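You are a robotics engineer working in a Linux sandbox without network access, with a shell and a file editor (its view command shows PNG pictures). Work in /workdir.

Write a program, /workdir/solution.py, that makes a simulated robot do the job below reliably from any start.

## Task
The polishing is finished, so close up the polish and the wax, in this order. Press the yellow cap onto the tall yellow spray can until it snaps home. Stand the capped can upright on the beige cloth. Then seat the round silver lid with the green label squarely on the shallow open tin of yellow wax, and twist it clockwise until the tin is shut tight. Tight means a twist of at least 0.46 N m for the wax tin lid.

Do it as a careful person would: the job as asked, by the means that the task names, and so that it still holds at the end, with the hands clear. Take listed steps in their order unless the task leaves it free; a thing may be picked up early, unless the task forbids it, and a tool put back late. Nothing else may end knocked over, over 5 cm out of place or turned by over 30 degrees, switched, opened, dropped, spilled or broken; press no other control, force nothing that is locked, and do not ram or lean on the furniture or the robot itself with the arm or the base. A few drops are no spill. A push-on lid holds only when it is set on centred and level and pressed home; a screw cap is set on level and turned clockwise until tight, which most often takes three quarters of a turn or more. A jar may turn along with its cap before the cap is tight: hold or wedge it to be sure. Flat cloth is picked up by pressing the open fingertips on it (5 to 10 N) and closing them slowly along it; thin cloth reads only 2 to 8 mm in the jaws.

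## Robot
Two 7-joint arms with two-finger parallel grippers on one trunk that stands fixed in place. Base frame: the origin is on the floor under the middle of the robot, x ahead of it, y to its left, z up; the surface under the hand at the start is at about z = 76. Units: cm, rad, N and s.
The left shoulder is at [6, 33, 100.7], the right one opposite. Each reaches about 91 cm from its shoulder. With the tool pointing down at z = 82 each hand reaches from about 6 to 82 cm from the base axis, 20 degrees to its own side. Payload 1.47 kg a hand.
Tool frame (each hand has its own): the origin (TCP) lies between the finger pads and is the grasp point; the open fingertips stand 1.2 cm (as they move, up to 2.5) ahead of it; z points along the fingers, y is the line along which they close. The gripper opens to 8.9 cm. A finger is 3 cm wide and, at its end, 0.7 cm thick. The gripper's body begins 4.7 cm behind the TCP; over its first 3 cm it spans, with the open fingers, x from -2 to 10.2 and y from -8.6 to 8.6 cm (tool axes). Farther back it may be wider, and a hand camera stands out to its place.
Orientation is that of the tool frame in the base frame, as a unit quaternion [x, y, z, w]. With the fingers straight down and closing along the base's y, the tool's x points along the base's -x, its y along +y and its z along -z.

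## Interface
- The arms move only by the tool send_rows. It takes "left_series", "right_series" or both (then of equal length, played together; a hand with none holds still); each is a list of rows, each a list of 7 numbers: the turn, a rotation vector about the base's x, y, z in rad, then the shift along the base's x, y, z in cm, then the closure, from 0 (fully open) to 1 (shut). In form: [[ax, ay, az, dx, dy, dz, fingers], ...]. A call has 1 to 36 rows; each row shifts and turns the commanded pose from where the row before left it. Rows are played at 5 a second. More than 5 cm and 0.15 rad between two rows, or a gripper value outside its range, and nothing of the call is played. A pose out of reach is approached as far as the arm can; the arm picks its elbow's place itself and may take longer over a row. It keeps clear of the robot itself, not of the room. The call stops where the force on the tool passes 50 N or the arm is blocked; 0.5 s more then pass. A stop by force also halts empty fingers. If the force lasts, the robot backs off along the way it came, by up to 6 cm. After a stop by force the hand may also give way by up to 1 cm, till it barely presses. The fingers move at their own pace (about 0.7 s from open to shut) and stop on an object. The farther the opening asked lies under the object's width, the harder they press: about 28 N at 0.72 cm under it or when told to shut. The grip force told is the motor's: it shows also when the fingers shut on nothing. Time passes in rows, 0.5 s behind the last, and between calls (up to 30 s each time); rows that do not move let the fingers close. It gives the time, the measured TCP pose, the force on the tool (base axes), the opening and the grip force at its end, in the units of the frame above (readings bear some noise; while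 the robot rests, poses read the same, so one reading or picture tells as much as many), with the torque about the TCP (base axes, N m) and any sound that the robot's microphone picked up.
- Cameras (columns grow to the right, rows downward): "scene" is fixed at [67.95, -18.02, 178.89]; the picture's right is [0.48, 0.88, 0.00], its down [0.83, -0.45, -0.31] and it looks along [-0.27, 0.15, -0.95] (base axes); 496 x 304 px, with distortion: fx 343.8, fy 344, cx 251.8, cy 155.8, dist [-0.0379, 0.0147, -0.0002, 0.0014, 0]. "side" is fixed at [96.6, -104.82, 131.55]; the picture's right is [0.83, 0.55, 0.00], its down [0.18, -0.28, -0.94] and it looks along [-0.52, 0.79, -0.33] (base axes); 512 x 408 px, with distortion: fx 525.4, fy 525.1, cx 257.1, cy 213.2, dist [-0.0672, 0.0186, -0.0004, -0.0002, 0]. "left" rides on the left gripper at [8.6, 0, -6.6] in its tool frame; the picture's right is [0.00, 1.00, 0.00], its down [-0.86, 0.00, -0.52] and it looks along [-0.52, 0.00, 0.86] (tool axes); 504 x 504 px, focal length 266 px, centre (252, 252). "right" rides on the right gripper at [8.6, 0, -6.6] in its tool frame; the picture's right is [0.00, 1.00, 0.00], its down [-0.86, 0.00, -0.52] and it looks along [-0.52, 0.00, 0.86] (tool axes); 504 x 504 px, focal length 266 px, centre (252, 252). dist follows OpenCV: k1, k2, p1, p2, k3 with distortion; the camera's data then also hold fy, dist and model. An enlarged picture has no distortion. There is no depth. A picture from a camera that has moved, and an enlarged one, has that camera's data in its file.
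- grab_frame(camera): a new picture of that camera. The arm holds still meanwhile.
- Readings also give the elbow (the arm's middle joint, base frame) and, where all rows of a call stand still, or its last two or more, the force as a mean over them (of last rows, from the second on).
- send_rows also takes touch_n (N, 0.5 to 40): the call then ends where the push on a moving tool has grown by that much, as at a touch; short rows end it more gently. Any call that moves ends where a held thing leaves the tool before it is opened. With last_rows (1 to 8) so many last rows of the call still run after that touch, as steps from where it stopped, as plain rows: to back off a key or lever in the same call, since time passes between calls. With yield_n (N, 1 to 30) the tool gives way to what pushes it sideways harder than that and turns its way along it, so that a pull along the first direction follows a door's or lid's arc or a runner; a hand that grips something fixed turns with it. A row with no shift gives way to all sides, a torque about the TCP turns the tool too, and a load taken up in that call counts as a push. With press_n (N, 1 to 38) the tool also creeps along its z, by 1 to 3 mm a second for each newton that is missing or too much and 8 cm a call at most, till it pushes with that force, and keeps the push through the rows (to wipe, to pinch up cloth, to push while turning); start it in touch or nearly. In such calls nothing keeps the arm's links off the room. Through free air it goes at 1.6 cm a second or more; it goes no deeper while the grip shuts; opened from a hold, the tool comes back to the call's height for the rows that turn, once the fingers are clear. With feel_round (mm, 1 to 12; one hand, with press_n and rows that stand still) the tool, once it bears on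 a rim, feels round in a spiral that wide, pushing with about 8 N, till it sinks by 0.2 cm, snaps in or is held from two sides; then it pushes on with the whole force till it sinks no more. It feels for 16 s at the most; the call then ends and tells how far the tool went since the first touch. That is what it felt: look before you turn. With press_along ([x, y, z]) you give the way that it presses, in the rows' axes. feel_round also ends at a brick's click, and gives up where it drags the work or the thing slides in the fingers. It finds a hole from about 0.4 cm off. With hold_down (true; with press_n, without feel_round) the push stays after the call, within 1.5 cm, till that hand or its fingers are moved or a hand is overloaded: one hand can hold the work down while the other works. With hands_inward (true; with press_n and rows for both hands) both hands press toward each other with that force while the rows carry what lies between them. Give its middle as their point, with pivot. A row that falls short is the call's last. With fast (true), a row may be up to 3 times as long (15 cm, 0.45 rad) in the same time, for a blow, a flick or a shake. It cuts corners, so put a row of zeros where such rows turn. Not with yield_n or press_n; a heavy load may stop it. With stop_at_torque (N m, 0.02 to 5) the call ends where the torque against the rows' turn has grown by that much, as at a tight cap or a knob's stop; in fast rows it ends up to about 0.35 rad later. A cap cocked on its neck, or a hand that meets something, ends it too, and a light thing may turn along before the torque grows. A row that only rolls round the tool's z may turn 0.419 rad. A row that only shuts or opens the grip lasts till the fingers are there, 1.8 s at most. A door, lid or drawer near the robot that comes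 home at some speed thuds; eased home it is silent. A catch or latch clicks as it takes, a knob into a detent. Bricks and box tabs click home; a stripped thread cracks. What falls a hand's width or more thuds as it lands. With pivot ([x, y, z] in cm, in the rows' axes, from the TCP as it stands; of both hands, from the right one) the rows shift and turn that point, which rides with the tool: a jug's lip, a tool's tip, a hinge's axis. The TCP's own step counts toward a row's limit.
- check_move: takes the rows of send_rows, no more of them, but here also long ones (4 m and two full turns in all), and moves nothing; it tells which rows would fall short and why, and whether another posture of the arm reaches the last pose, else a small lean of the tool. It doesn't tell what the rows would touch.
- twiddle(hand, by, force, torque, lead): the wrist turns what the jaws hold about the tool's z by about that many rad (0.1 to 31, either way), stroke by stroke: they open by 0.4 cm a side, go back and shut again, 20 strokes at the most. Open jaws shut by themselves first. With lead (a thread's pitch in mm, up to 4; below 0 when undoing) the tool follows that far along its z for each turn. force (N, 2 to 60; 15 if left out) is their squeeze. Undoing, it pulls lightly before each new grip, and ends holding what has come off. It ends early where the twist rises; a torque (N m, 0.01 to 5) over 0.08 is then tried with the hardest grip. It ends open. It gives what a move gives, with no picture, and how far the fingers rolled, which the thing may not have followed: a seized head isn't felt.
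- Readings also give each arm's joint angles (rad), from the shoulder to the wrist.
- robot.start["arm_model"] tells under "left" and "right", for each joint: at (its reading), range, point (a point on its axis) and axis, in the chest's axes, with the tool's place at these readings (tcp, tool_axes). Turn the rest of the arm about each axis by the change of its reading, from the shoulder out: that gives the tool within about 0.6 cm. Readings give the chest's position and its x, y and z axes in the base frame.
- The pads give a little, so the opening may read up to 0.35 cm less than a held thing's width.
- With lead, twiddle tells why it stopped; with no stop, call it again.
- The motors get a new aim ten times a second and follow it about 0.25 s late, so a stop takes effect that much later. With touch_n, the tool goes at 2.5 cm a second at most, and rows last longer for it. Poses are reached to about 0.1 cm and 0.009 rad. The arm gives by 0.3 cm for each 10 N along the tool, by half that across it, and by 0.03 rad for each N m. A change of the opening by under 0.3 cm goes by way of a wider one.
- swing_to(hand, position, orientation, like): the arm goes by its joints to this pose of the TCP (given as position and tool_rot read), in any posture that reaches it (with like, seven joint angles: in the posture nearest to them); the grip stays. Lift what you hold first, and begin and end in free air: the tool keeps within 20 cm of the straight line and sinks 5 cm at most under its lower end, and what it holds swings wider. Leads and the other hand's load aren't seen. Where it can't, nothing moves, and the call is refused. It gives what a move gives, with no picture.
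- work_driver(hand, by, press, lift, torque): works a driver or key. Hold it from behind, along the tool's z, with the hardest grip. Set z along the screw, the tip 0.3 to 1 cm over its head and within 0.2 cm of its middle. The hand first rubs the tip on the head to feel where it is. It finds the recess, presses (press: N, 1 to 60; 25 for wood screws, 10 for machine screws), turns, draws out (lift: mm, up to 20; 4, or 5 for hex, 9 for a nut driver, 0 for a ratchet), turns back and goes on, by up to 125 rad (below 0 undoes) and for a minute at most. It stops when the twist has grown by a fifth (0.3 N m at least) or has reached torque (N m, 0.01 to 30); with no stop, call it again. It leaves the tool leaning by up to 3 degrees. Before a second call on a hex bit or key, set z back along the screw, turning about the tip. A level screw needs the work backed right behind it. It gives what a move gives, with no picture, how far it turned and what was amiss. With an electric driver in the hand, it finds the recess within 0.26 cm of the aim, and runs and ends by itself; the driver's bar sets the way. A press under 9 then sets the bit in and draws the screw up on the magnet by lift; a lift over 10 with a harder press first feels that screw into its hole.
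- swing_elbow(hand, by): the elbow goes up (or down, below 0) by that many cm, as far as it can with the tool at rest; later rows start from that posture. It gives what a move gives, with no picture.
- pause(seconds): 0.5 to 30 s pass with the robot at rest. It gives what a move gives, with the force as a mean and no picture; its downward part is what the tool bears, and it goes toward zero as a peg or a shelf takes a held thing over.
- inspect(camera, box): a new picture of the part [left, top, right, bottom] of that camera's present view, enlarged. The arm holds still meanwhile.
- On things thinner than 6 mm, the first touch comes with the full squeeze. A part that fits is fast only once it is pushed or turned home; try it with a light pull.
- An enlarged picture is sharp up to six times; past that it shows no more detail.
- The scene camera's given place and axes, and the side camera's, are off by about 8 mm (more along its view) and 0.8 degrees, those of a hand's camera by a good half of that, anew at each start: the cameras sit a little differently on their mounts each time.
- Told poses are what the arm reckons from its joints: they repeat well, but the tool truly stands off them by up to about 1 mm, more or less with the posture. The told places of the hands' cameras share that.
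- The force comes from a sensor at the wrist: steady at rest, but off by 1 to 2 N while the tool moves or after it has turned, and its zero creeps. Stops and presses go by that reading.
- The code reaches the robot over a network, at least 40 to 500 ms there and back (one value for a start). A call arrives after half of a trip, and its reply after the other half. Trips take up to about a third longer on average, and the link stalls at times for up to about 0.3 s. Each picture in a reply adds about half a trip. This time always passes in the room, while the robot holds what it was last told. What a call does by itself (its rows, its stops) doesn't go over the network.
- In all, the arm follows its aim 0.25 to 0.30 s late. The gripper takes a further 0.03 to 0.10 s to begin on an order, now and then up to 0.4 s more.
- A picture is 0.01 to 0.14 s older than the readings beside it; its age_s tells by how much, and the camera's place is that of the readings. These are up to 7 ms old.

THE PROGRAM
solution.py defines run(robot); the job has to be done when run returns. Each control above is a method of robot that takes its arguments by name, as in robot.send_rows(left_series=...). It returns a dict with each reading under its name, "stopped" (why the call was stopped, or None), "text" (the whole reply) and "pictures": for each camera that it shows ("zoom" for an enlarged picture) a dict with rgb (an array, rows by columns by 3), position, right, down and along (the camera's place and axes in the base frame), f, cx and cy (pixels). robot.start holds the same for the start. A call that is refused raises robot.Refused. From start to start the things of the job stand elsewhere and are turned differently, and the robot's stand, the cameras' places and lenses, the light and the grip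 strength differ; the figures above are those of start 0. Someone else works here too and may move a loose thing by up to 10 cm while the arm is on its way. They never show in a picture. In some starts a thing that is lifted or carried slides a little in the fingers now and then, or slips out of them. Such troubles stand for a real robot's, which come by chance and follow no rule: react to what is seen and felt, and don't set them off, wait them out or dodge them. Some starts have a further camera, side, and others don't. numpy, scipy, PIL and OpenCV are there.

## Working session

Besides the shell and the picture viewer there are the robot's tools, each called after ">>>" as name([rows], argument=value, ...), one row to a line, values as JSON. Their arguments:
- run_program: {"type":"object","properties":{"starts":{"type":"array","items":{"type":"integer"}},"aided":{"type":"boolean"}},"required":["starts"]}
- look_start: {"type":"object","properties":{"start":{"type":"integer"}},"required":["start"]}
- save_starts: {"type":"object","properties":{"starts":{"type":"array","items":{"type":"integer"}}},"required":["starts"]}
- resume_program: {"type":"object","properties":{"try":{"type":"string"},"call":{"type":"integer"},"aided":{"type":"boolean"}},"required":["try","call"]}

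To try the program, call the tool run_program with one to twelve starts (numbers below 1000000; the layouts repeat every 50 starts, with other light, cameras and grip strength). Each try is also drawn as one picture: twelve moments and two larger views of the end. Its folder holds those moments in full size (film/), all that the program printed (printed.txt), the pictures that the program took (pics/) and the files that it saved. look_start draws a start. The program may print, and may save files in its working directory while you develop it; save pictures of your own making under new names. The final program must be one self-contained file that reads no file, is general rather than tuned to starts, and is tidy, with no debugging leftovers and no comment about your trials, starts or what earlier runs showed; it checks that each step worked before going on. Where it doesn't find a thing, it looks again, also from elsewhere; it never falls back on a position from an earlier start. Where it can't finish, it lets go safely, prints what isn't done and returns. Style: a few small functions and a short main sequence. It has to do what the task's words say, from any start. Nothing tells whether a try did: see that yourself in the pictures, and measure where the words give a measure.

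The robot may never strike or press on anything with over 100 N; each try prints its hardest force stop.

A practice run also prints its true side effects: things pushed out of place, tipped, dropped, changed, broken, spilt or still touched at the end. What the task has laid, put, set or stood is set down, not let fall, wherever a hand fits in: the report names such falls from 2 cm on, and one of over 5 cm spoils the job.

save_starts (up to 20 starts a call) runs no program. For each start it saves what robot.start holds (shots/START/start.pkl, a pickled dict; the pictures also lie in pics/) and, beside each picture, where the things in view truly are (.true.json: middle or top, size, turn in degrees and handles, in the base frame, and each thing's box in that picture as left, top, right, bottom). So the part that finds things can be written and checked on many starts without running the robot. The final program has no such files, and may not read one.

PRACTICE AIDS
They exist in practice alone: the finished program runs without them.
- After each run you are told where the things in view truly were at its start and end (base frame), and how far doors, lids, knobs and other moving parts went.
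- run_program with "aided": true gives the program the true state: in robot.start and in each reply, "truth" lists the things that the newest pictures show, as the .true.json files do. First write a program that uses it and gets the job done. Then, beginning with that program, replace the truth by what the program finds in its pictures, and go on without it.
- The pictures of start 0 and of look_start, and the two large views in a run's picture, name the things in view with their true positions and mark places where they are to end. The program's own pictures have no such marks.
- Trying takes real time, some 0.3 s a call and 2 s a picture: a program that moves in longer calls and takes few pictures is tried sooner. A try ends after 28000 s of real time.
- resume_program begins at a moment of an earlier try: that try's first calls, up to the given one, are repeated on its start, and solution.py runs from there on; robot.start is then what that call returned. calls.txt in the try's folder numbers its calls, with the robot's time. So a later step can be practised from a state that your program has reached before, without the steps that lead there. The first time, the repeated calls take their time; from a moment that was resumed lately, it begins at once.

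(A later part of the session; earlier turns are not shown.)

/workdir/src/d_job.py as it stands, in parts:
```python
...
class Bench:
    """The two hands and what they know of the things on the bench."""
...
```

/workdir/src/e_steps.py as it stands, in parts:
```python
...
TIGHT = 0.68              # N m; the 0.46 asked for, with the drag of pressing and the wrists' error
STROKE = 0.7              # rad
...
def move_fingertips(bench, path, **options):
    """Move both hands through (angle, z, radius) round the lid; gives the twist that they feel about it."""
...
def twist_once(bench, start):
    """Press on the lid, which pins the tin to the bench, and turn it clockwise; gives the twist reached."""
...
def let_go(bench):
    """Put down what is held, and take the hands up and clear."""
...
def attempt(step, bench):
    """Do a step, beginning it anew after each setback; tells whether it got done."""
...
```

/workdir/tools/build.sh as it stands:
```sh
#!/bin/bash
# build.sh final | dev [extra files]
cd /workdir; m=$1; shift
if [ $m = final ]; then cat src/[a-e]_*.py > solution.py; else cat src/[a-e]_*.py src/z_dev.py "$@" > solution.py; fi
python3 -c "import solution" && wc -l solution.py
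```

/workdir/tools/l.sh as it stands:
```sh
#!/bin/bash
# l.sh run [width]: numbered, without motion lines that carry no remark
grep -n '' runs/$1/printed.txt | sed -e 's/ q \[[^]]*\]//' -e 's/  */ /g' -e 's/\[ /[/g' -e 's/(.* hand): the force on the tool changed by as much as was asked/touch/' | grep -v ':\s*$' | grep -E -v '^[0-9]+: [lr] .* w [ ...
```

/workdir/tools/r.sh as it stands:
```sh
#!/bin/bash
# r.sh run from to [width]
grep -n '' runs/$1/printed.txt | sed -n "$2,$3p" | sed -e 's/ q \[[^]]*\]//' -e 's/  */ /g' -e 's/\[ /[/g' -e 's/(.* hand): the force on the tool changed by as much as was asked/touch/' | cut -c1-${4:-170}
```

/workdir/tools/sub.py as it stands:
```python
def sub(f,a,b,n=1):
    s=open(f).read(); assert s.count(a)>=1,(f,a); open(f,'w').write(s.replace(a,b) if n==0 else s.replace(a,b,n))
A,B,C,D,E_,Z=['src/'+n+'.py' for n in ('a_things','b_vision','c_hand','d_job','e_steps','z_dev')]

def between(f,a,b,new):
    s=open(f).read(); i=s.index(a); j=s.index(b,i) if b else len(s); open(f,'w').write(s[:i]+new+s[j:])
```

>>> run_program(starts=[0,1,3,4,7,9], aided=true)

```text
start 0: the program ran to its end; ended at 558 s after 273 calls; force stops 0; side effects: none; picture: runs/016_start0/film.png
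truly, at the start (base frame, cm): furniture polish can middle [41.1, 25.5, 85.7], turned 59.0 degrees; polishing cloth middle [61.6, -32.0, 76.8], its own corners [[55.5, -19.0, 76.1], [63.4, -34.1, 76.1], [65.8, -44.9, 76.1], [75.4, -30.9, 76.1]], 70% lying open; wax tin middle [42.7, -7.7, 77.1], turned 123.0 degrees; wax tin lid middle [45.0, 3.0, 83.5], turned -90.0 degrees; lid middle [41.0, -25.0, 78.6], turned -90.0 degrees; maple test block middle [45.0, 3.0, 79.5], turned -90.0 degrees; cross screwdriver middle [59.5, -3.0, 77.5], turned -86.0 degrees
truly, at the end (base frame, cm): furniture polish can middle [63.0, -33.3, 85.9], turned 59.0 degrees; polishing cloth middle [61.6, -32.0, 76.5], its own corners [[55.6, -18.9, 76.1], [63.2, -34.1, 76.0], [65.9, -44.9, 76.1], [75.4, -30.9, 76.3]], 70% lying open; wax tin middle [43.2, -7.4, 77.1], turned 107.0 degrees; lid middle [62.9, -33.1, 95.1], turned -90.0 degrees; wax tin lid middle [43.2, -7.4, 78.1], turned 129.0 degrees
truly, parts that move: third tuning key turns from 0 (shut) to 360 (open) degrees: 0 at the start, 0 to 0 on the way, 0 at the end; first tuning key turns from 0 (shut) to 360 (open) degrees: 0 at the start, 0 to 0 on the way, 0 at the end; second tuning key turns from 0 (shut) to 360 (open) degrees: 0 at the start, 0 to 0 on the way, 0 at the end; fourth tuning key turns from 0 (shut) to 360 (open) degrees: -0 at the start, -0 to -0 on the way, -0 at the end; fifth tuning key turns from 0 (shut) to 360 (open) degrees: 0 at the start, 0 to 0 on the way, 0 at the end

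start 1: the program ran to its end; ended at 545 s after 276 calls; force stops 0; side effects: none; picture: runs/016_start1/film.png
truly, at the start (base frame, cm): furniture polish can middle [46.3, 43.7, 85.7], turned 28.0 degrees; polishing cloth middle [56.6, -27.0, 76.8], its own corners [[50.5, -14.0, 76.1], [58.4, -29.1, 76.1], [60.8, -39.9, 76.1], [70.4, -25.9, 76.1]], 70% lying open; wax tin middle [31.1, 8.7, 77.1], turned -85.0 degrees; wax tin lid middle [40.0, 8.0, 83.5], turned -90.0 degrees; lid middle [36.0, -20.0, 78.6], turned -90.0 degrees; maple test block middle [40.0, 8.0, 79.5], turned -90.0 degrees; bench brush middle [56.8, 26.9, 78.3], turned -90.0 degrees; cross screwdriver middle [54.5, 2.0, 77.5], turned -86.0 degrees
truly, at the end (base frame, cm): furniture polish can middle [58.1, -27.6, 85.9], turned 28.0 degrees; polishing cloth middle [56.7, -27.0, 76.6], its own corners [[50.6, -13.9, 76.1], [58.2, -29.1, 76.0], [60.9, -39.9, 76.1], [70.4, -25.9, 76.1]], 70% lying open; wax tin middle [31.9, 8.8, 77.1], turned -113.0 degrees; lid middle [58.0, -27.4, 95.1], turned -90.0 degrees; guitar neck middle [58.9, -50.7, 78.7], turned -90.0 degrees; bench brush middle [56.8, 26.9, 78.3], turned -90.0 degrees
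truly, parts that move: third tuning key turns from 0 (shut) to 360 (open) degrees: 0 at the start, 0 to 0 on the way, 0 at the end; second tuning key turns from 0 (shut) to 360 (open) degrees: 0 at the start, 0 to 0 on the way, 0 at the end; fourth tuning key turns from 0 (shut) to 360 (open) degrees: -0 at the start, -0 to -0 on the way, -0 at the end; fifth tuning key turns from 0 (shut) to 360 (open) degrees: 0 at the start, 0 to 0 on the way, 0 at the end; first tuning key turns from 0 (shut) to 360 (open) degrees: 0 at the start, 0 to 0 on the way, 0 at the end; sixth tuning key turns from 0 (shut) to 360 (open) degrees: -0 at the start, -0 to -0 on the way, -0 at the end

start 3: the program ran to its end; ended at 501 s after 254 calls; force stops 0; side effects: none; picture: runs/016_start3/film.png
truly, at the start (base frame, cm): furniture polish can middle [46.1, 43.3, 85.7], turned 76.0 degrees; polishing cloth middle [61.6, -22.0, 76.8], its own corners [[55.5, -9.0, 76.1], [63.4, -24.1, 76.1], [65.9, -34.9, 76.1], [75.4, -20.9, 76.1]], 70% lying open; wax tin middle [35.9, 1.3, 77.1], turned -46.0 degrees; wax tin lid middle [45.0, 13.0, 83.5], turned -90.0 degrees; lid middle [41.0, -15.0, 78.6], turned -90.0 degrees; maple test block middle [45.0, 13.0, 79.5], turned -90.0 degrees; cross screwdriver middle [59.5, 7.0, 77.5], turned -86.0 degrees; penlight battery middle [69.0, -1.5, 78.5], turned -90.0 degrees; spare pickup middle [65.5, 12.0, 76.8], turned -90.0 degrees
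truly, at the end (base frame, cm): furniture polish can middle [63.0, -22.6, 85.9], turned 79.0 degrees; polishing cloth middle [61.6, -22.0, 76.6], its own corners [[55.6, -8.9, 76.1], [63.2, -24.2, 76.0], [65.9, -34.9, 76.1], [75.4, -20.8, 76.3]], 70% lying open; wax tin middle [36.3, 1.4, 77.1], turned -61.0 degrees; lid middle [63.0, -22.4, 95.1], turned -96.0 degrees; guitar neck middle [63.9, -45.7, 78.7], turned -90.0 degrees
truly, parts that move: second tuning key turns from 0 (shut) to 360 (open) degrees: 0 at the start, 0 to 0 on the way, 0 at the end; third tuning key turns from 0 (shut) to 360 (open) degrees: 0 at the start, 0 to 0 on the way, 0 at the end; fourth tuning key turns from 0 (shut) to 360 (open) degrees: -0 at the start, -0 to -0 on the way, -0 at the end; fifth tuning key turns from 0 (shut) to 360 (open) degrees: 0 at the start, 0 to 0 on the way, 0 at the end; first tuning key turns from 0 (shut) to 360 (open) degrees: 0 at the start, 0 to 0 on the way, 0 at the end

start 4: the program ran to its end; ended at 493 s after 272 calls; force stops 0; side effects: none; picture: runs/016_start4/film.png
truly, at the start (base frame, cm): furniture polish can middle [45.4, 28.2, 85.7], turned 175.0 degrees; polishing cloth middle [66.6, -22.0, 76.8], its own corners [[60.5, -9.0, 76.1], [68.4, -24.1, 76.1], [70.9, -34.9, 76.1], [80.4, -20.9, 76.1]], 70% lying open; wax tin middle [47.1, -25.4, 77.1], turned 86.0 degrees; lid middle [46.0, -15.0, 78.6], turned -90.0 degrees; wax tin lid middle [50.0, 13.0, 83.5], turned -90.0 degrees; maple test block middle [50.0, 13.0, 79.5], turned -90.0 degrees
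truly, at the end (base frame, cm): furniture polish can middle [68.5, -22.7, 85.9], turned 175.0 degrees; polishing cloth middle [66.6, -22.0, 76.6], its own corners [[60.6, -8.9, 76.1], [68.1, -24.2, 76.0], [70.9, -34.9, 76.1], [80.4, -20.9, 76.3]], 70% lying open; wax tin middle [47.7, -25.6, 77.1], turned 63.0 degrees; wax tin lid middle [47.7, -25.6, 78.1], turned 144.0 degrees; lid middle [68.4, -22.4, 95.1], turned -91.0 degrees
truly, parts that move: first tuning key turns from 0 (shut) to 360 (open) degrees: 0 at the start, 0 to 0 on the way, 0 at the end; second tuning key turns from 0 (shut) to 360 (open) degrees: 0 at the start, 0 to 0 on the way, 0 at the end; third tuning key turns from 0 (shut) to 360 (open) degrees: 0 at the start, 0 to 0 on the way, 0 at the end; fourth tuning key turns from 0 (shut) to 360 (open) degrees: -0 at the start, -0 to -0 on the way, -0 at the end; fifth tuning key turns from 0 (shut) to 360 (open) degrees: 0 at the start, 0 to 0 on the way, 0 at the end; sixth tuning key turns from 0 (shut) to 360 (open) degrees: -0 at the start, -0 to -0 on the way, -0 at the end; guitar volume knob turns from 0 (shut) to 270 (open) degrees: 270 at the start, 270 to 270 on the way, 270 at the end

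start 7: the program ran to its end; ended at 1300 s after 598 calls; force stops 0; side effects: none; picture: runs/016_start7/film.png
truly, at the start (base frame, cm): furniture polish can middle [47.5, 41.3, 85.7], turned 20.0 degrees; polishing cloth middle [66.6, -27.0, 76.8], its own corners [[60.5, -14.0, 76.1], [68.4, -29.1, 76.1], [70.8, -39.9, 76.1], [80.4, -25.9, 76.1]], 70% lying open; wax tin middle [43.6, -10.1, 77.1], turned 37.0 degrees; wax tin lid middle [50.0, 8.0, 83.5], turned -90.0 degrees; lid middle [46.0, -20.0, 78.6], turned -90.0 degrees; maple test block middle [50.0, 8.0, 79.5], turned -90.0 degrees
truly, at the end (base frame, cm): furniture polish can middle [68.0, -27.8, 85.9], turned 24.0 degrees; polishing cloth middle [66.6, -27.0, 76.5], its own corners [[60.6, -13.9, 76.1], [68.1, -29.2, 76.0], [70.9, -39.9, 76.1], [80.4, -25.8, 76.3]], 70% lying open; wax tin middle [48.9, -9.9, 77.1], turned -162.0 degrees; lid middle [67.9, -27.6, 95.1], turned -100.0 degrees; wax tin lid middle [48.9, -9.9, 78.1], turned 40.0 degrees
truly, parts that move: first tuning key turns from 0 (shut) to 360 (open) degrees: 0 at the start, 0 to 0 on the way, 0 at the end; second tuning key turns from 0 (shut) to 360 (open) degrees: 0 at the start, 0 to 0 on the way, 0 at the end; third tuning key turns from 0 (shut) to 360 (open) degrees: 0 at the start, 0 to 0 on the way, 0 at the end; fourth tuning key turns from 0 (shut) to 360 (open) degrees: -0 at the start, -0 to -0 on the way, -0 at the end; fifth tuning key turns from 0 (shut) to 360 (open) degrees: 0 at the start, 0 to 0 on the way, 0 at the end

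start 9: the program ran to its end; ended at 873 s after 534 calls; force stops 0; side effects: none; picture: runs/016_start9/film.png
truly, at the start (base frame, cm): furniture polish can middle [36.8, 26.5, 85.7], turned -36.0 degrees; polishing cloth middle [61.6, -27.0, 76.8], its own corners [[55.5, -14.0, 76.1], [63.4, -29.1, 76.1], [65.8, -39.9, 76.1], [75.4, -25.9, 76.1]], 70% lying open; wax tin middle [37.0, -6.8, 77.1], turned -14.0 degrees; wax tin lid middle [45.0, 8.0, 83.5], turned -90.0 degrees; lid middle [41.0, -20.0, 78.6], turned -90.0 degrees; maple test block middle [45.0, 8.0, 79.5], turned -90.0 degrees
truly, at the end (base frame, cm): furniture polish can middle [62.9, -28.4, 85.9], turned -37.0 degrees; polishing cloth middle [61.6, -27.0, 76.5], its own corners [[55.6, -13.9, 76.1], [63.2, -29.1, 76.0], [65.9, -39.9, 76.1], [75.4, -25.9, 76.2]], 70% lying open; wax tin middle [41.3, -6.4, 77.1], turned 168.0 degrees; lid middle [62.8, -28.3, 95.2], turned -93.0 degrees; wax tin lid middle [41.3, -6.4, 78.1], turned -20.0 degrees
truly, parts that move: second tuning key turns from 0 (shut) to 360 (open) degrees: 0 at the start, 0 to 0 on the way, 0 at the end; third tuning key turns from 0 (shut) to 360 (open) degrees: 0 at the start, 0 to 0 on the way, 0 at the end; fourth tuning key turns from 0 (shut) to 360 (open) degrees: -0 at the start, -0 to -0 on the way, -0 at the end; first tuning key turns from 0 (shut) to 360 (open) degrees: 0 at the start, 0 to 0 on the way, 0 at the end; fifth tuning key turns from 0 (shut) to 360 (open) degrees: 0 at the start, 0 to 0 on the way, 0 at the end
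```

```bash
cd /workdir; for s in 0 1 3 4 7 9; do echo == $s; bash tools/l.sh 016_start$s 150 | grep -E 'Setback|twist_once|Done|Not done|CRASH|heard'; done
```

```text
== 0
92: r 245.7 [38.98 18.81 99.95 -1.57 -0.02 0.01] f [-1.6 -3.8 26.6] t [0.17 0.04 0.01] w 0.0 22.0 press_n=27 heard: snap
215:# twist_once 0.10
277:# twist_once 0.71
294:Done.
== 1
83: r 207.7 [34.96 20.88 100.06 -1.57 -0.02 0.01] f [-2. -4.3 27.7] t [0.05 0.05 0.01] w 0.0 20.6 press_n=27 heard: snap
206:# twist_once 0.05
244:# twist_once 0.13
288:# twist_once 0.38
320:# twist_once 0.72
337:Done.
== 3
83: r 204.7 [37.12 19.98 100. -1.57 -0.02 0.02] f [-1.9 -3.5 26.9] t [0.17 0.04 0.01] w 0.0 21.0 press_n=27 heard: snap
204:# twist_once 0.40
260:# twist_once 0.75
277:Done.
== 4
84: r 189.0 [40.34 17.65 100.01 -1.57 -0.02 0.01] f [-1.9 -3.6 26.7] t [0.24 0.06 0.02] w 0.0 19.9 press_n=27 heard: snap
209:# twist_once 0.29
274:# twist_once 0.66
303:# twist_once 0.81
320:Done.
== 7
83: r 245.6 [42.27 16.87 99.99 -1.57 -0.02 0.02] f [-1.9 -3.9 26.9] t [0.07 0.05 0.01] w 0.0 21.9 press_n=27 heard: snap
105:Setback: the capped can slid in the fingers
142:Setback: the capped can slid in the fingers
299:# twist_once 0.11
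355:# twist_once 0.65
420:# twist_once 0.61
485:# twist_once 0.63
550:# twist_once 0.59
615:# twist_once 0.64
680:# twist_once 0.68
745:# twist_once 0.56
810:# twist_once 0.64
875:# twist_once 0.57
876:Setback: the lid does not get tight
963:# twist_once 0.66
1028:# twist_once 0.73
1045:Done.
== 9
83: r 180.6 [37.12 19.99 99.95 -1.57 -0.02 0.02] f [-2.3 -3.2 27.9] t [0.15 0.04 0.02] w 0.0 21.7 press_n=27 heard: snap
206:# twist_once 0.07
244:# twist_once 0.56
309:# twist_once 0.48
374:# twist_once 0.63
439:# twist_once 0.59
504:# twist_once 0.65
569:# twist_once 0.59
634:# twist_once 0.61
699:# twist_once 0.63
764:# twist_once 0.64
765:Setback: the lid does not get tight
852:# twist_once 0.59
917:# twist_once 0.66
982:# twist_once 0.63
1035:# twist_once 0.79
1052:Done.
```

```bash
cd /workdir && for s in 0 1 3 4 7 9; do echo == $s; grep -E '^# (move_fingertips|twist_once)' runs/016_start$s/printed.txt | awk '{ if ($2=="twist_once") {print line " => " $3 " (before: tin " t " lid " l " rel " (l-t+720)%360 ")"; line=""} else {line=line " " $3; t=$5; l=$7}}' | cut -c1-220; done; bash tools/r.sh 016_start9 245 312 130
```

```text
== 0
 0.00 -0.00 0.00 -0.11 0.04 0.06 0.09 0.06 0.05 0.06 0.10 0.00 -0.02 => 0.10 (before: tin 119.0 lid 159.0 rel 40)
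 0.04 0.02 -0.11 0.19 0.26 0.44 0.52 0.50 0.52 0.54 0.49 0.53 0.44 0.49 0.47 0.56 0.58 0.70 -0.01 -0.02 => 0.71 (before: tin 107.0 lid 129.0 rel 22)
== 1
 -0.01 -0.03 -0.02 -0.13 0.02 0.13 0.12 0.12 0.13 0.14 0.07 0.02 -0.03 => 0.05 (before: tin -100.0 lid 91.0 rel 191)
 0.00 -0.02 -0.08 0.08 0.09 0.13 0.12 0.13 0.16 0.16 0.03 -0.02 => 0.13 (before: tin -101.0 lid 50.0 rel 151)
 0.01 -0.01 -0.10 0.07 0.07 0.14 0.22 0.24 0.40 0.36 0.42 0.45 0.07 0.02 => 0.38 (before: tin -105.0 lid 13.0 rel 118)
 -0.07 -0.03 -0.09 0.25 0.63 0.69 0.61 0.71 -0.01 -0.02 => 0.72 (before: tin -113.0 lid -3.0 rel 110)
== 3
 0.07 0.06 0.04 -0.03 0.09 0.11 0.11 0.16 0.22 0.32 0.46 0.05 0.05 => 0.40 (before: tin -49.0 lid -179.0 rel 230)
 0.06 0.06 -0.07 0.35 0.57 0.64 0.71 0.63 0.63 0.63 0.61 0.62 0.60 0.67 0.69 0.80 0.05 0.04 => 0.75 (before: tin -61.0 lid 161.0 rel 222)
== 4
 0.00 0.00 -0.01 -0.11 0.06 0.05 0.05 0.07 0.17 0.23 0.32 0.02 -0.02 => 0.29 (before: tin 81.0 lid 180.0 rel 99)
 -0.02 -0.02 -0.13 0.16 0.45 0.59 0.63 0.67 0.67 0.59 0.64 0.65 0.67 0.67 0.65 0.61 0.53 0.68 0.69 0.03 -0.04 => 0.66 (before: tin 66.0 lid 149.0 rel 83)
 -0.01 -0.02 -0.11 0.13 0.51 0.61 0.75 -0.06 -0.04 => 0.81 (before: tin 63.0 lid 144.0 rel 81)
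== 7
 0.01 0.01 0.00 -0.10 0.05 0.06 0.02 0.02 -0.00 -0.02 -0.03 -0.13 -0.05 => 0.11 (before: tin 25.0 lid -107.0 rel 228)
 0.02 -0.00 -0.19 0.10 0.29 0.34 0.49 0.47 0.48 0.50 0.46 0.46 0.50 0.52 0.55 0.55 -0.10 -0.06 => 0.65 (before: tin 13.0 lid -138.0 rel 209)
 -0.03 -0.03 -0.18 0.12 0.46 0.65 0.59 0.54 0.48 0.45 0.47 0.50 0.57 0.57 0.54 0.60 0.58 0.66 0.54 -0.08 -0.04 => 0.61 (before: tin -5.0 lid -158.0 rel 207)
 0.01 0.01 -0.14 0.12 0.43 0.64 0.61 0.49 0.51 0.48 0.49 0.44 0.51 0.50 0.52 0.53 0.60 0.57 0.55 -0.08 0.01 => 0.63 (before: tin -22.0 lid -176.0 rel 206)
 -0.00 -0.03 -0.10 0.14 0.52 0.67 0.63 0.53 0.51 0.43 0.44 0.43 0.50 0.55 0.55 0.53 0.47 0.57 0.52 -0.07 0.01 => 0.59 (before: tin -38.0 lid 165.0 rel 203)
 0.00 0.01 -0.14 0.19 0.56 0.71 0.57 0.57 0.51 0.56 0.52 0.50 0.53 0.61 0.71 0.62 0.57 0.48 0.59 -0.05 0.00 => 0.64 (before: tin -56.0 lid 147.0 rel 203)
 0.03 0.02 -0.15 0.15 0.60 0.61 0.65 0.56 0.53 0.50 0.60 0.58 0.60 0.58 0.57 0.72 0.70 0.57 0.63 -0.05 0.02 => 0.68 (before: tin -73.0 lid 129.0 rel 202)
 0.02 0.02 -0.14 0.16 0.54 0.68 0.59 0.59 0.55 0.59 0.53 0.55 0.56 0.62 0.67 0.69 0.57 0.58 0.54 -0.02 0.03 => 0.56 (before: tin -90.0 lid 112.0 rel 202)
 0.04 0.04 -0.15 0.19 0.53 0.67 0.65 0.63 0.64 0.57 0.48 0.51 0.59 0.63 0.70 0.64 0.61 0.62 0.61 -0.03 0.02 => 0.64 (before: tin -108.0 lid 95.0 rel 203)
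 0.05 0.06 -0.15 0.30 0.56 0.78 0.73 0.60 0.52 0.49 0.50 0.52 0.52 0.65 0.65 0.56 0.56 0.60 0.54 -0.03 0.08 => 0.57 (before: tin -125.0 lid 77.0 rel 202)
 0.07 0.03 0.03 -0.13 0.20 0.53 0.70 0.71 0.67 0.63 0.56 0.52 0.51 0.53 0.56 0.69 0.62 0.67 0.57 0.60 -0.06 0.05 => 0.66 (before: tin -144.0 lid 59.0 rel 203)
 0.05 0.05 -0.06 0.23 0.61 0.71 0.70 0.64 0.59 0.58 0.50 0.50 0.50 0.55 0.57 0.64 0.66 0.56 0.64 -0.09 0.07 => 0.73 (before: tin -162.0 lid 40.0 rel 202)
== 9
 0.01 0.00 0.01 -0.10 0.05 0.06 0.04 0.01 -0.02 -0.02 -0.03 -0.10 -0.03 => 0.07 (before: tin -33.0 lid 177.0 rel 210)
 0.01 -0.00 -0.17 0.03 0.02 0.09 0.10 0.28 0.33 0.46 -0.11 -0.08 => 0.56 (before: tin -36.0 lid 143.0 rel 179)
 -0.04 -0.03 -0.22 0.03 0.46 0.51 0.46 0.35 0.34 0.47 0.38 0.48 0.57 0.56 0.52 0.46 0.48 0.48 0.39 -0.09 -0.06 => 0.48 (before: tin -48.0 lid 129.0 rel 177)
 -0.00 -0.05 -0.17 0.09 0.50 0.59 0.50 0.42 0.49 0.50 0.54 0.59 0.52 0.58 0.63 0.49 0.43 0.43 0.56 -0.07 -0.03 => 0.63 (before: tin -61.0 lid 115.0 rel 176)
 -0.02 -0.03 -0.18 0.14 0.50 0.58 0.48 0.45 0.40 0.41 0.51 0.54 0.57 0.60 0.58 0.50 0.51 0.48 0.53 -0.06 -0.07 => 0.59 (before: tin -74.0 lid 102.0 rel 176)
 -0.01 -0.02 -0.16 0.13 0.52 0.55 0.60 0.41 0.36 0.39 0.40 0.55 0.56 0.45 0.54 0.47 0.48 0.52 0.55 -0.10 -0.06 => 0.65 (before: tin -86.0 lid 89.0 rel 175)
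 -0.02 -0.02 -0.12 0.15 0.49 0.59 0.56 0.51 0.43 0.53 0.53 0.45 0.57 0.50 0.53 0.51 0.49 0.52 0.52 -0.06 -0.02 => 0.59 (before: tin -100.0 lid 76.0 rel 176)
 -0.03 -0.01 -0.13 0.07 0.41 0.54 0.48 0.39 0.34 0.40 0.38 0.52 0.52 0.52 0.55 0.50 0.52 0.45 0.52 -0.09 -0.07 => 0.61 (before: tin -112.0 lid 63.0 rel 175)
 -0.01 -0.05 -0.15 0.08 0.49 0.59 0.60 0.52 0.43 0.46 0.37 0.52 0.50 0.54 0.53 0.49 0.54 0.48 0.53 -0.11 -0.03 => 0.63 (before: tin -125.0 lid 50.0 rel 175)
 -0.03 -0.01 -0.17 0.12 0.38 0.51 0.55 0.44 0.41 0.40 0.53 0.52 0.63 0.52 0.52 0.59 0.56 0.46 0.52 -0.12 -0.04 => 0.64 (before: tin -139.0 lid 36.0 rel 175)
 0.01 0.06 -0.00 -0.17 0.15 0.59 0.65 0.66 0.60 0.47 0.50 0.55 0.58 0.62 0.66 0.62 0.64 0.57 0.59 0.56 -0.03 0.01 => 0.59 (before: tin -153.0 lid 21.0 rel 174)
 0.02 0.01 -0.12 0.07 0.43 0.59 0.59 0.53 0.53 0.56 0.51 0.64 0.61 0.59 0.58 0.64 0.63 0.66 0.61 -0.05 -0.01 => 0.66 (before: tin -167.0 lid 6.0 rel 173)
 0.02 0.01 -0.12 0.16 0.57 0.61 0.56 0.58 0.52 0.45 0.55 0.59 0.58 0.57 0.60 0.65 0.63 0.74 0.58 -0.06 -0.01 => 0.63 (before: tin 179.0 lid -9.0 rel 172)
 0.01 0.01 -0.19 0.12 0.55 0.65 0.66 0.55 0.55 0.59 0.51 0.55 0.68 0.70 0.77 -0.02 0.00 => 0.79 (before: tin 168.0 lid -20.0 rel 172)
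245:# spot p70 True [0.52, 0.67] tin lid [37.21 -6.56 78.07] tilt 0.0 ERR [-0.09 -0.06 -0.03] true tilt 0
246: r 407.1 [38.3 -9.63 81.91 1.92 -0.34 0. ] f [-0.4 0. -0.1] t [0. -0.04 -0.02] w 0.0 22.4
247: l 407.1 [36.1 -3.59 81.91 -1.22 -0.34 0. ] f [0.1 0. -0.2] t [-0.01 0.02 0. ] w 0.0 23.1
248:# move_fingertips -0.04 tin -36.0 lid 143.0
249: r 408.2 [38.31 -9.62 81.92 1.92 -0.33 0. ] f [0. 0. 0.2] t [-0.01 0. 0. ] w 0.0 23.0
250: l 408.2 [36.14 -3.57 81.95 -1.22 -0.34 0.01] f [0.3 0.2 -0.1] t [-0.03 0.04 -0.02] w 0.0 22.2
251:# move_fingertips -0.03 tin -36.0 lid 143.0
252: r 410.8 [38.47 -9.64 81.33 1.92 -0.33 -0. ] f [-7.9 -6.4 27.4] t [-0.35 0.12 -0.03] w 0.0 21.4 press_n=28
253: l 410.8 [36.27 -3.63 81.37 -1.22 -0.34 0.01] f [-6. 9.8 27.3] t [0.41 0.23 0.05] w 0.0 22.0 press_n=28
254:# move_fingertips -0.22 tin -36.0 lid 144.0
255: r 412.2 [38.53 -9.63 81.34 1.82 -0.34 -0.02] f [-1.7 -6.3 28.9] t [-0.32 -0.09 -0.03] w 0.0 21.8 press_n=28
256: l 412.2 [36.3 -3.65 81.37 -1.32 -0.34 -0. ] f [-8.2 7.5 30.6] t [0.36 0.31 0.03] w 0.0 22.0 press_n=28
257:# move_fingertips 0.03 tin -36.0 lid 144.0
258: r 413.6 [38.12 -9.64 81.34 1.72 -0.35 -0.02] f [6.4 -2.8 27.9] t [-0.24 -0.28 -0.05] w 0.0 21.8 press_n=28
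259: l 413.6 [36.34 -3.62 81.38 -1.43 -0.35 -0.01] f [-11.8 3. 28.4] t [0.21 0.4 0.02] w 0.0 22.2 press_n=28
260:# move_fingertips 0.46 tin -36.0 lid 143.0
261: r 414.9 [37.67 -9.64 81.33 1.69 -0.34 -0. ] f [6.3 -1.3 29. ] t [-0.21 -0.28 -0.04] w 0.0 22.4 press_n=28
262: l 414.9 [36.89 -3.43 81.38 -1.46 -0.34 -0. ] f [-11.2 0.6 29.6] t [0.18 0.4 0.01] w 0.0 22.2 press_n=28
263:# move_fingertips 0.51 tin -37.0 lid 141.0
264: r 416.3 [37.4 -9.7 81.34 1.65 -0.34 0.01] f [4.8 -0.9 29.8] t [-0.13 -0.23 -0.06] w 0.0 22.1 press_n=28
265: l 416.3 [37.03 -3.35 81.37 -1.49 -0.34 0. ] f [-11.1 -0.1 29.9] t [0.22 0.35 0.01] w 0.0 22.0 press_n=28
266:# move_fingertips 0.46 tin -38.0 lid 140.0
267: r 417.7 [37.27 -9.75 81.33 1.62 -0.34 0. ] f [3.7 -0.1 31.1] t [-0.13 -0.17 -0.06] w 0.0 21.8 press_n=28
268: l 417.7 [37.09 -3.36 81.37 -1.52 -0.34 -0. ] f [-9.6 0.9 29.1] t [0.16 0.36 -0.01] w 0.0 21.8 press_n=28
269:# move_fingertips 0.35 tin -39.0 lid 139.0
270: r 419.3 [37.19 -9.74 81.33 1.58 -0.34 -0. ] f [3.9 -0.5 30.3] t [-0.14 -0.17 -0.06] w 0.0 22.3 press_n=28
271: l 419.3 [37.18 -3.34 81.37 -1.56 -0.35 -0.01] f [-8.8 -0.2 27. ] t [0.13 0.33 -0.01] w 0.0 21.9 press_n=28
272:# move_fingertips 0.34 tin -39.0 lid 138.0
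273: r 420.6 [37.13 -9.72 81.32 1.54 -0.34 0. ] f [4.8 0.2 27.6] t [-0.12 -0.21 -0.05] w 0.0 22.2 press_n=28
274: l 420.6 [37.22 -3.34 81.36 -1.59 -0.34 0.01] f [-11. 0.4 29.7] t [0.17 0.36 0.01] w 0.0 22.2 press_n=28
275:# move_fingertips 0.47 tin -40.0 lid 137.0
276: r 422.0 [37.05 -9.77 81.31 1.51 -0.34 0. ] f [3.6 -0.5 30.9] t [-0.1 -0.21 -0.08] w 0.0 21.6 press_n=28
277: l 422.0 [37.36 -3.29 81.37 -1.63 -0.33 -0.01] f [-10.2 0.8 27.4] t [0.15 0.35 0.01] w 0.0 22.3 press_n=28
278:# move_fingertips 0.38 tin -41.0 lid 137.0
279: r 423.4 [36.87 -9.83 81.33 1.48 -0.34 -0. ] f [4.5 -0.5 27.9] t [-0.09 -0.24 -0.06] w 0.0 22.2 press_n=28
280: l 423.4 [37.49 -3.25 81.39 -1.67 -0.35 -0. ] f [-11.1 1.6 26.1] t [0.14 0.34 0.02] w 0.0 22.5 press_n=28
281:# move_fingertips 0.48 tin -42.0 lid 136.0
282: r 424.8 [36.83 -9.83 81.33 1.44 -0.34 0.01] f [5.4 -3.2 29. ] t [-0.17 -0.24 -0.05] w 0.0 22.2 press_n=28
283: l 424.8 [37.56 -3.31 81.36 -1.69 -0.33 0. ] f [-11.8 4.5 29.7] t [0.27 0.37 0.03] w 0.0 22.0 press_n=28
284:# move_fingertips 0.57 tin -43.0 lid 135.0
285: r 426.2 [36.64 -9.76 81.34 1.4 -0.34 0. ] f [5.4 -4.1 29.1] t [-0.17 -0.24 -0.05] w 0.0 21.6 press_n=28
286: l 426.2 [37.81 -3.32 81.36 -1.74 -0.34 -0. ] f [-11.2 6.2 30.2] t [0.3 0.4 0.01] w 0.0 22.3 press_n=28
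287:# move_fingertips 0.56 tin -43.0 lid 133.0
288: r 427.5 [36.56 -9.74 81.33 1.37 -0.34 -0.01] f [4.1 -5.7 29.9] t [-0.21 -0.24 -0.07] w 0.0 21.4 press_n=28
289: l 427.5 [37.92 -3.34 81.38 -1.77 -0.34 0. ] f [-11.1 6.7 29.7] t [0.28 0.36 0.02] w 0.0 21.7 press_n=28
290:# move_fingertips 0.52 tin -44.0 lid 133.0
291: r 428.9 [36.45 -9.71 81.35 1.34 -0.34 0. ] f [4.1 -5.8 30.8] t [-0.24 -0.18 -0.05] w 0.0 22.2 press_n=28
292: l 428.9 [38. -3.33 81.39 -1.81 -0.34 0. ] f [-8.8 6. 27.1] t [0.23 0.29 0.01] w 0.0 21.9 press_n=28
293:# move_fingertips 0.46 tin -45.0 lid 132.0
294: r 430.3 [36.3 -9.65 81.33 1.3 -0.34 -0. ] f [4.1 -5.5 31.4] t [-0.23 -0.18 -0.05] w 0.0 21.8 press_n=28
295: l 430.3 [38.09 -3.38 81.38 -1.84 -0.34 -0. ] f [-8.5 7.7 27.3] t [0.29 0.26 0.02] w 0.0 22.6 press_n=28
296:# move_fingertips 0.48 tin -46.0 lid 131.0
297: r 431.7 [36.2 -9.65 81.32 1.26 -0.34 0. ] f [2.7 -6.6 30.5] t [-0.23 -0.16 -0.06] w 0.0 21.8 press_n=28
298: l 431.7 [38.19 -3.47 81.4 -1.87 -0.33 0. ] f [-8.8 9.1 27.4] t [0.33 0.27 0.03] w 0.0 22.3 press_n=28
299:# move_fingertips 0.48 tin -47.0 lid 130.0
300: r 433.1 [36.09 -9.61 81.33 1.23 -0.34 0. ] f [2.1 -6.5 31. ] t [-0.26 -0.15 -0.07] w 0.0 22.0 press_n=28
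301: l 433.1 [38.33 -3.51 81.37 -1.91 -0.35 -0. ] f [-7.4 8.7 27.5] t [0.32 0.25 0. ] w 0.0 21.8 press_n=28
302:# move_fingertips 0.39 tin -48.0 lid 129.0
303: r 435.2 [35.24 -9.58 81.92 1.23 -0.32 0.02] f [-0.8 -0.6 -0.7] t [0.1 -0.12 -0.03] w 0.0 23.2
304: l 435.2 [38.4 -3.44 82.43 -1.91 -0.35 -0. ] f [0.8 0.9 1.5] t [-0.05 0.08 -0.03] w 0.0 22.8
305:# move_fingertips -0.09 tin -48.0 lid 129.0
306: r 437.4 [39.12 -11.9 87.96 1.92 -0.34 0. ] f [-0.4 -0.1 0.1] t [0. -0.05 -0.02] w 0.0 22.3
307: l 437.4 [35.3 -1.4 88. -1.22 -0.34 0.01] f [0.1 0.1 -0.3] t [-0.03 0.02 -0.01] w 0.0 22.5
308:# move_fingertips -0.06 tin -48.0 lid 129.0
309:# twist_once 0.48
310:# spot p71 True [0.52, 0.79] tin lid [37.52 -6.6 78.07] tilt 0.0 ERR [-0.08 -0.1 -0.03] true tilt 0
311: r 439.3 [38.59 -9.55 81.99 1.92 -0.34 0. ] f [0.1 -0.2 0.6] t [-0.01 -0.02 0. ] w 0.0 22.7
312: l 439.3 [36.43 -3.65 81.94 -1.23 -0.34 0. ] f [0.2 -0.3 -0.4] t [0.02 0.03 0. ] w 0.0 23.1
```

```bash
cd /workdir && python3 - <<'E'
import sys; sys.path.insert(0,'tools')
from sub import *
between(E_,'def twist_once','def tighten_the_lid','''def twist_once(bench, start):
    """Press on the lid, which pins the tin to the bench, and turn it clockwise; gives the most twist felt."""
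    z, press = bench.lid.top + 0.5, dict(press_n=36, press_along=[0, 0, -1])
    move_fingertips(bench, np.linspace((start, z + 5), (start, z), 6))
    zero = move_fingertips(bench, [(start, z)] * 3)
    move_fingertips(bench, [(start, z)] * 10, **press)
    angle, twist = start, zero
    while angle > start - STROKE + 0.01 and twist - zero < TIGHT + 0.02:
        step = 0.1 if twist - zero < TIGHT / 2 else 0.035
        angle -= step
        twist = max(twist, move_fingertips(bench, [(angle + step / 2, z)] + [(angle, z)] * 3, **press))
    zero = max(zero, move_fingertips(bench, [*np.linspace((angle, z), (angle, z + 2), 6), *[(angle, z + 2)] * 3]))
    move_fingertips(bench, np.linspace((angle, z + 2.5, 3.7), (start, z + 6, 6), 8))
    return twist - zero


''')
E
cat > exp/tight.py <<'E'
def experiment(robot):
    bench = Bench(robot)
    for step in (survey, tighten_the_lid):
        print(attempt(step, bench))
    let_go(bench)
E
bash tools/build.sh dev exp/tight.py; nproc; free -g | head -2
```

```text
1090 solution.py
2
               total        used        free      shared  buff/cache   available
Mem:               3           0           3           0           0           3
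```

>>> run_program(starts=[7,9,5,6,8,10], aided=true)

```text
start 7: the program ran to its end; ended at 321 s after 142 calls; force stops 0; side effects: none; picture: runs/017_start7/film.png
truly, at the start (base frame, cm): furniture polish can middle [47.5, 41.3, 85.7], turned 20.0 degrees; polishing cloth middle [66.6, -27.0, 76.8], its own corners [[60.5, -14.0, 76.1], [68.4, -29.1, 76.1], [70.8, -39.9, 76.1], [80.4, -25.9, 76.1]], 70% lying open; wax tin middle [43.6, -10.1, 77.1], turned 37.0 degrees; wax tin lid middle [50.0, 8.0, 83.5], turned -90.0 degrees; lid middle [46.0, -20.0, 78.6], turned -90.0 degrees; maple test block middle [50.0, 8.0, 79.5], turned -90.0 degrees
truly, at the end (base frame, cm): furniture polish can middle [47.5, 41.3, 85.7], turned 20.0 degrees; polishing cloth middle [66.6, -27.0, 76.8], its own corners [[60.5, -14.0, 76.1], [68.4, -29.1, 76.1], [70.8, -39.9, 76.1], [80.4, -25.9, 76.1]], 70% lying open; wax tin middle [44.3, -10.0, 77.1], turned 13.0 degrees; lid middle [46.0, -20.0, 78.6], turned -90.0 degrees; wax tin lid middle [44.3, -10.0, 78.1], turned 149.0 degrees

start 9: the program ran to its end; ended at 239 s after 141 calls; force stops 0; side effects: none; picture: runs/017_start9/film.png
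truly, at the start (base frame, cm): furniture polish can middle [36.8, 26.5, 85.7], turned -36.0 degrees; polishing cloth middle [61.6, -27.0, 76.8], its own corners [[55.5, -14.0, 76.1], [63.4, -29.1, 76.1], [65.8, -39.9, 76.1], [75.4, -25.9, 76.1]], 70% lying open; wax tin middle [37.0, -6.8, 77.1], turned -14.0 degrees; wax tin lid middle [45.0, 8.0, 83.5], turned -90.0 degrees; lid middle [41.0, -20.0, 78.6], turned -90.0 degrees; maple test block middle [45.0, 8.0, 79.5], turned -90.0 degrees
truly, at the end (base frame, cm): furniture polish can middle [36.8, 26.5, 85.7], turned -36.0 degrees; polishing cloth middle [61.6, -27.0, 76.8], its own corners [[55.5, -14.0, 76.1], [63.4, -29.1, 76.1], [65.8, -39.9, 76.1], [75.4, -25.9, 76.1]], 70% lying open; wax tin middle [37.7, -6.6, 77.1], turned -42.0 degrees; lid middle [41.0, -20.0, 78.6], turned -90.0 degrees; wax tin lid middle [37.7, -6.6, 78.1], turned 140.0 degrees

start 5: the program ran to its end; ended at 227 s after 129 calls; force stops 0; side effects: none; picture: runs/017_start5/film.png
truly, at the start (base frame, cm): furniture polish can middle [43.7, 41.3, 85.7], turned -37.0 degrees; polishing cloth middle [61.6, -27.0, 76.8], its own corners [[55.5, -14.0, 76.1], [63.4, -29.1, 76.1], [65.8, -39.9, 76.1], [75.4, -25.9, 76.1]], 70% lying open; wax tin middle [51.2, -1.7, 77.1], turned -87.0 degrees; wax tin lid middle [45.0, 8.0, 83.5], turned -90.0 degrees; lid middle [41.0, -20.0, 78.6], turned -90.0 degrees; maple test block middle [45.0, 8.0, 79.5], turned -90.0 degrees; cross screwdriver middle [59.5, 2.0, 77.5], turned -86.0 degrees; penlight battery middle [69.0, -6.5, 78.5], turned -90.0 degrees
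truly, at the end (base frame, cm): furniture polish can middle [43.7, 41.3, 85.7], turned -37.0 degrees; polishing cloth middle [61.6, -27.0, 76.8], its own corners [[55.5, -14.0, 76.1], [63.4, -29.1, 76.1], [65.8, -39.9, 76.1], [75.4, -25.9, 76.1]], 70% lying open; wax tin middle [51.6, -1.2, 77.1], turned -106.0 degrees; lid middle [41.0, -20.0, 78.6], turned -90.0 degrees

start 6: the program ran to its end; ended at 232 s after 130 calls; force stops 0; side effects: none; picture: runs/017_start6/film.png
truly, at the start (base frame, cm): furniture polish can middle [38.7, 38.1, 85.7], turned -30.0 degrees; polishing cloth middle [56.6, -22.0, 76.8], its own corners [[50.6, -9.0, 76.1], [58.4, -24.1, 76.1], [60.9, -34.9, 76.1], [70.4, -20.9, 76.1]], 70% lying open; wax tin middle [44.6, 2.1, 77.1], turned -89.0 degrees; wax tin lid middle [40.0, 13.0, 83.5], turned -90.0 degrees; lid middle [36.0, -15.0, 78.6], turned -90.0 degrees; maple test block middle [40.0, 13.0, 79.5], turned -90.0 degrees
truly, at the end (base frame, cm): furniture polish can middle [38.7, 38.1, 85.7], turned -30.0 degrees; polishing cloth middle [56.6, -22.0, 76.8], its own corners [[50.6, -9.0, 76.1], [58.4, -24.1, 76.1], [60.9, -34.9, 76.1], [70.4, -20.9, 76.1]], 70% lying open; wax tin middle [44.9, 2.5, 77.1], turned -107.0 degrees; lid middle [36.0, -15.0, 78.6], turned -90.0 degrees; guitar neck middle [58.9, -45.7, 78.7], turned -90.0 degrees; bench brush middle [56.8, 31.9, 78.3], turned -90.0 degrees

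start 8: the program ran to its end; ended at 287 s after 141 calls; force stops 0; side effects: none; picture: runs/017_start8/film.png
truly, at the start (base frame, cm): furniture polish can middle [47.6, 34.7, 85.7], turned 156.0 degrees; polishing cloth middle [56.6, -27.0, 76.8], its own corners [[50.5, -14.0, 76.1], [58.4, -29.1, 76.1], [60.8, -39.9, 76.1], [70.4, -25.9, 76.1]], 70% lying open; wax tin middle [36.5, -1.8, 77.1], turned -105.0 degrees; wax tin lid middle [40.0, 8.0, 83.5], turned -90.0 degrees; lid middle [36.0, -20.0, 78.6], turned -90.0 degrees; penlight battery middle [64.0, -6.5, 78.5], turned -90.0 degrees; cross screwdriver middle [54.5, 2.0, 77.5], turned -86.0 degrees; maple test block middle [40.0, 8.0, 79.5], turned -90.0 degrees; spare pickup middle [60.5, 7.0, 76.8], turned -90.0 degrees
truly, at the end (base frame, cm): furniture polish can middle [47.6, 34.7, 85.7], turned 156.0 degrees; polishing cloth middle [56.6, -27.0, 76.8], its own corners [[50.5, -14.0, 76.1], [58.4, -29.1, 76.1], [60.8, -39.9, 76.1], [70.4, -25.9, 76.1]], 70% lying open; wax tin middle [36.8, -1.7, 77.1], turned -122.0 degrees; lid middle [36.0, -20.0, 78.6], turned -90.0 degrees; guitar neck middle [58.9, -50.7, 78.7], turned -90.0 degrees; bench brush middle [56.8, 26.9, 78.3], turned -90.0 degrees

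start 10: the program ran to its end; ended at 265 s after 129 calls; force stops 0; side effects: none; picture: runs/017_start10/film.png
truly, at the start (base frame, cm): furniture polish can middle [55.3, 21.8, 85.7], turned 171.0 degrees; polishing cloth middle [61.6, -32.0, 76.8], its own corners [[55.5, -19.0, 76.1], [63.4, -34.1, 76.1], [65.8, -44.9, 76.1], [75.4, -30.9, 76.1]], 70% lying open; wax tin middle [34.4, -4.3, 77.1], turned 2.0 degrees; wax tin lid middle [45.0, 3.0, 83.5], turned -90.0 degrees; maple test block middle [45.0, 3.0, 79.5], turned -90.0 degrees; lid middle [41.0, -25.0, 78.6], turned -90.0 degrees
truly, at the end (base frame, cm): furniture polish can middle [55.3, 21.8, 85.7], turned 171.0 degrees; polishing cloth middle [61.6, -32.0, 76.8], its own corners [[55.5, -19.0, 76.1], [63.4, -34.1, 76.1], [65.8, -44.9, 76.1], [75.4, -30.9, 76.1]], 70% lying open; wax tin middle [34.7, -4.0, 77.1], turned -22.0 degrees; lid middle [41.0, -25.0, 78.6], turned -90.0 degrees; wax tin lid middle [34.7, -4.0, 78.1], turned 150.0 degrees
```

```bash
cd /workdir; cat > tools/t.sh <<'E'
#!/bin/bash
# t.sh RUNNUMBER: setbacks and twist strokes
for d in runs/$1_start*; do echo == $d; grep -E '^# (move_fingertips|twist_once|CRASH)|^Setback|^Done|^Not done|heard: (pop|crack|thud)' $d/printed.txt | awk '{ if ($2=="twist_once") {print line " => " $3 " (tin " t " rel " (l-t+720)%360 ")"; line=""} else if ($2=="move_fingertips") {line=line " " $3; t=$5; l=$7} else print}' | sed -e 's/ q \[[^]]*\]//' -e 's/  */ /g' -e 's/ 0\./ ./g' -e 's/-0\./-./g' | cut -c1-${2:-200}; done
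E
bash tools/t.sh 017
```

```text
== runs/017_start10
 .02 .02 .01 -.12 .01 .12 .13 .15 .08 .11 .16 .06 -.01 => .10 (tin -12.0 rel 191)
 -.02 -.01 -.18 .15 .30 .50 .61 .52 .49 .57 .53 .55 .60 .66 .75 .04 .03 => .71 (tin -22.0 rel 172)
== runs/017_start5
 .01 .03 .00 -.12 .03 .07 .07 .02 .04 .10 .19 -.08 .00 => .19 (tin -96.0 rel 269)
 -.00 .02 -.11 .18 .39 .52 .47 .51 .51 .52 .48 .59 .58 .61 .73 .03 -.02 => .70 (tin -106.0 rel 255)
== runs/017_start6
 .02 -.01 -.02 -.10 .01 .11 .14 .09 .12 .15 .27 -.01 .05 => .28 (tin -96.0 rel 276)
 -.00 -.00 -.12 .22 .46 .59 .61 .56 .49 .59 .57 .60 .66 .59 .68 .73 .01 -.02 => .72 (tin -107.0 rel 261)
== runs/017_start7
 .02 .02 -.01 -.09 .07 .10 .06 .08 .11 .18 .25 -.07 .01 => .26 (tin 34.0 rel 152)
 .02 .01 -.21 .08 .41 .57 .65 .59 .59 .53 .57 .60 .62 .56 .66 .63 .65 .57 .61 -.07 .03 => .66 (tin 17.0 rel 137)
 .05 .03 -.19 .15 .53 .81 .05 .04 => .76 (tin 13.0 rel 136)
== runs/017_start8
 .04 .01 .03 -.10 .06 .13 .14 .08 .09 .12 .14 .01 .04 => .11 (tin -111.0 rel 272)
 -.01 .03 -.06 .08 .12 .15 .11 .19 .16 .21 .05 -.06 => .16 (tin -112.0 rel 233)
 .03 .03 -.13 .11 .29 .58 .56 .56 .58 .63 .64 .59 .65 .78 .06 .04 => .72 (tin -122.0 rel 214)
== runs/017_start9
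 .01 .03 .00 -.14 .02 .09 .03 .00 .05 .08 .12 -.06 -.00 => .11 (tin -25.0 rel 203)
 .03 .02 -.17 .11 .33 .48 .56 .54 .51 .52 .55 .58 .59 .55 .62 .64 .65 .65 -.06 .01 => .63 (tin -38.0 rel 184)
 -.03 -.01 -.21 .06 .52 .78 -.04 .03 => .80 (tin -42.0 rel 182)
```

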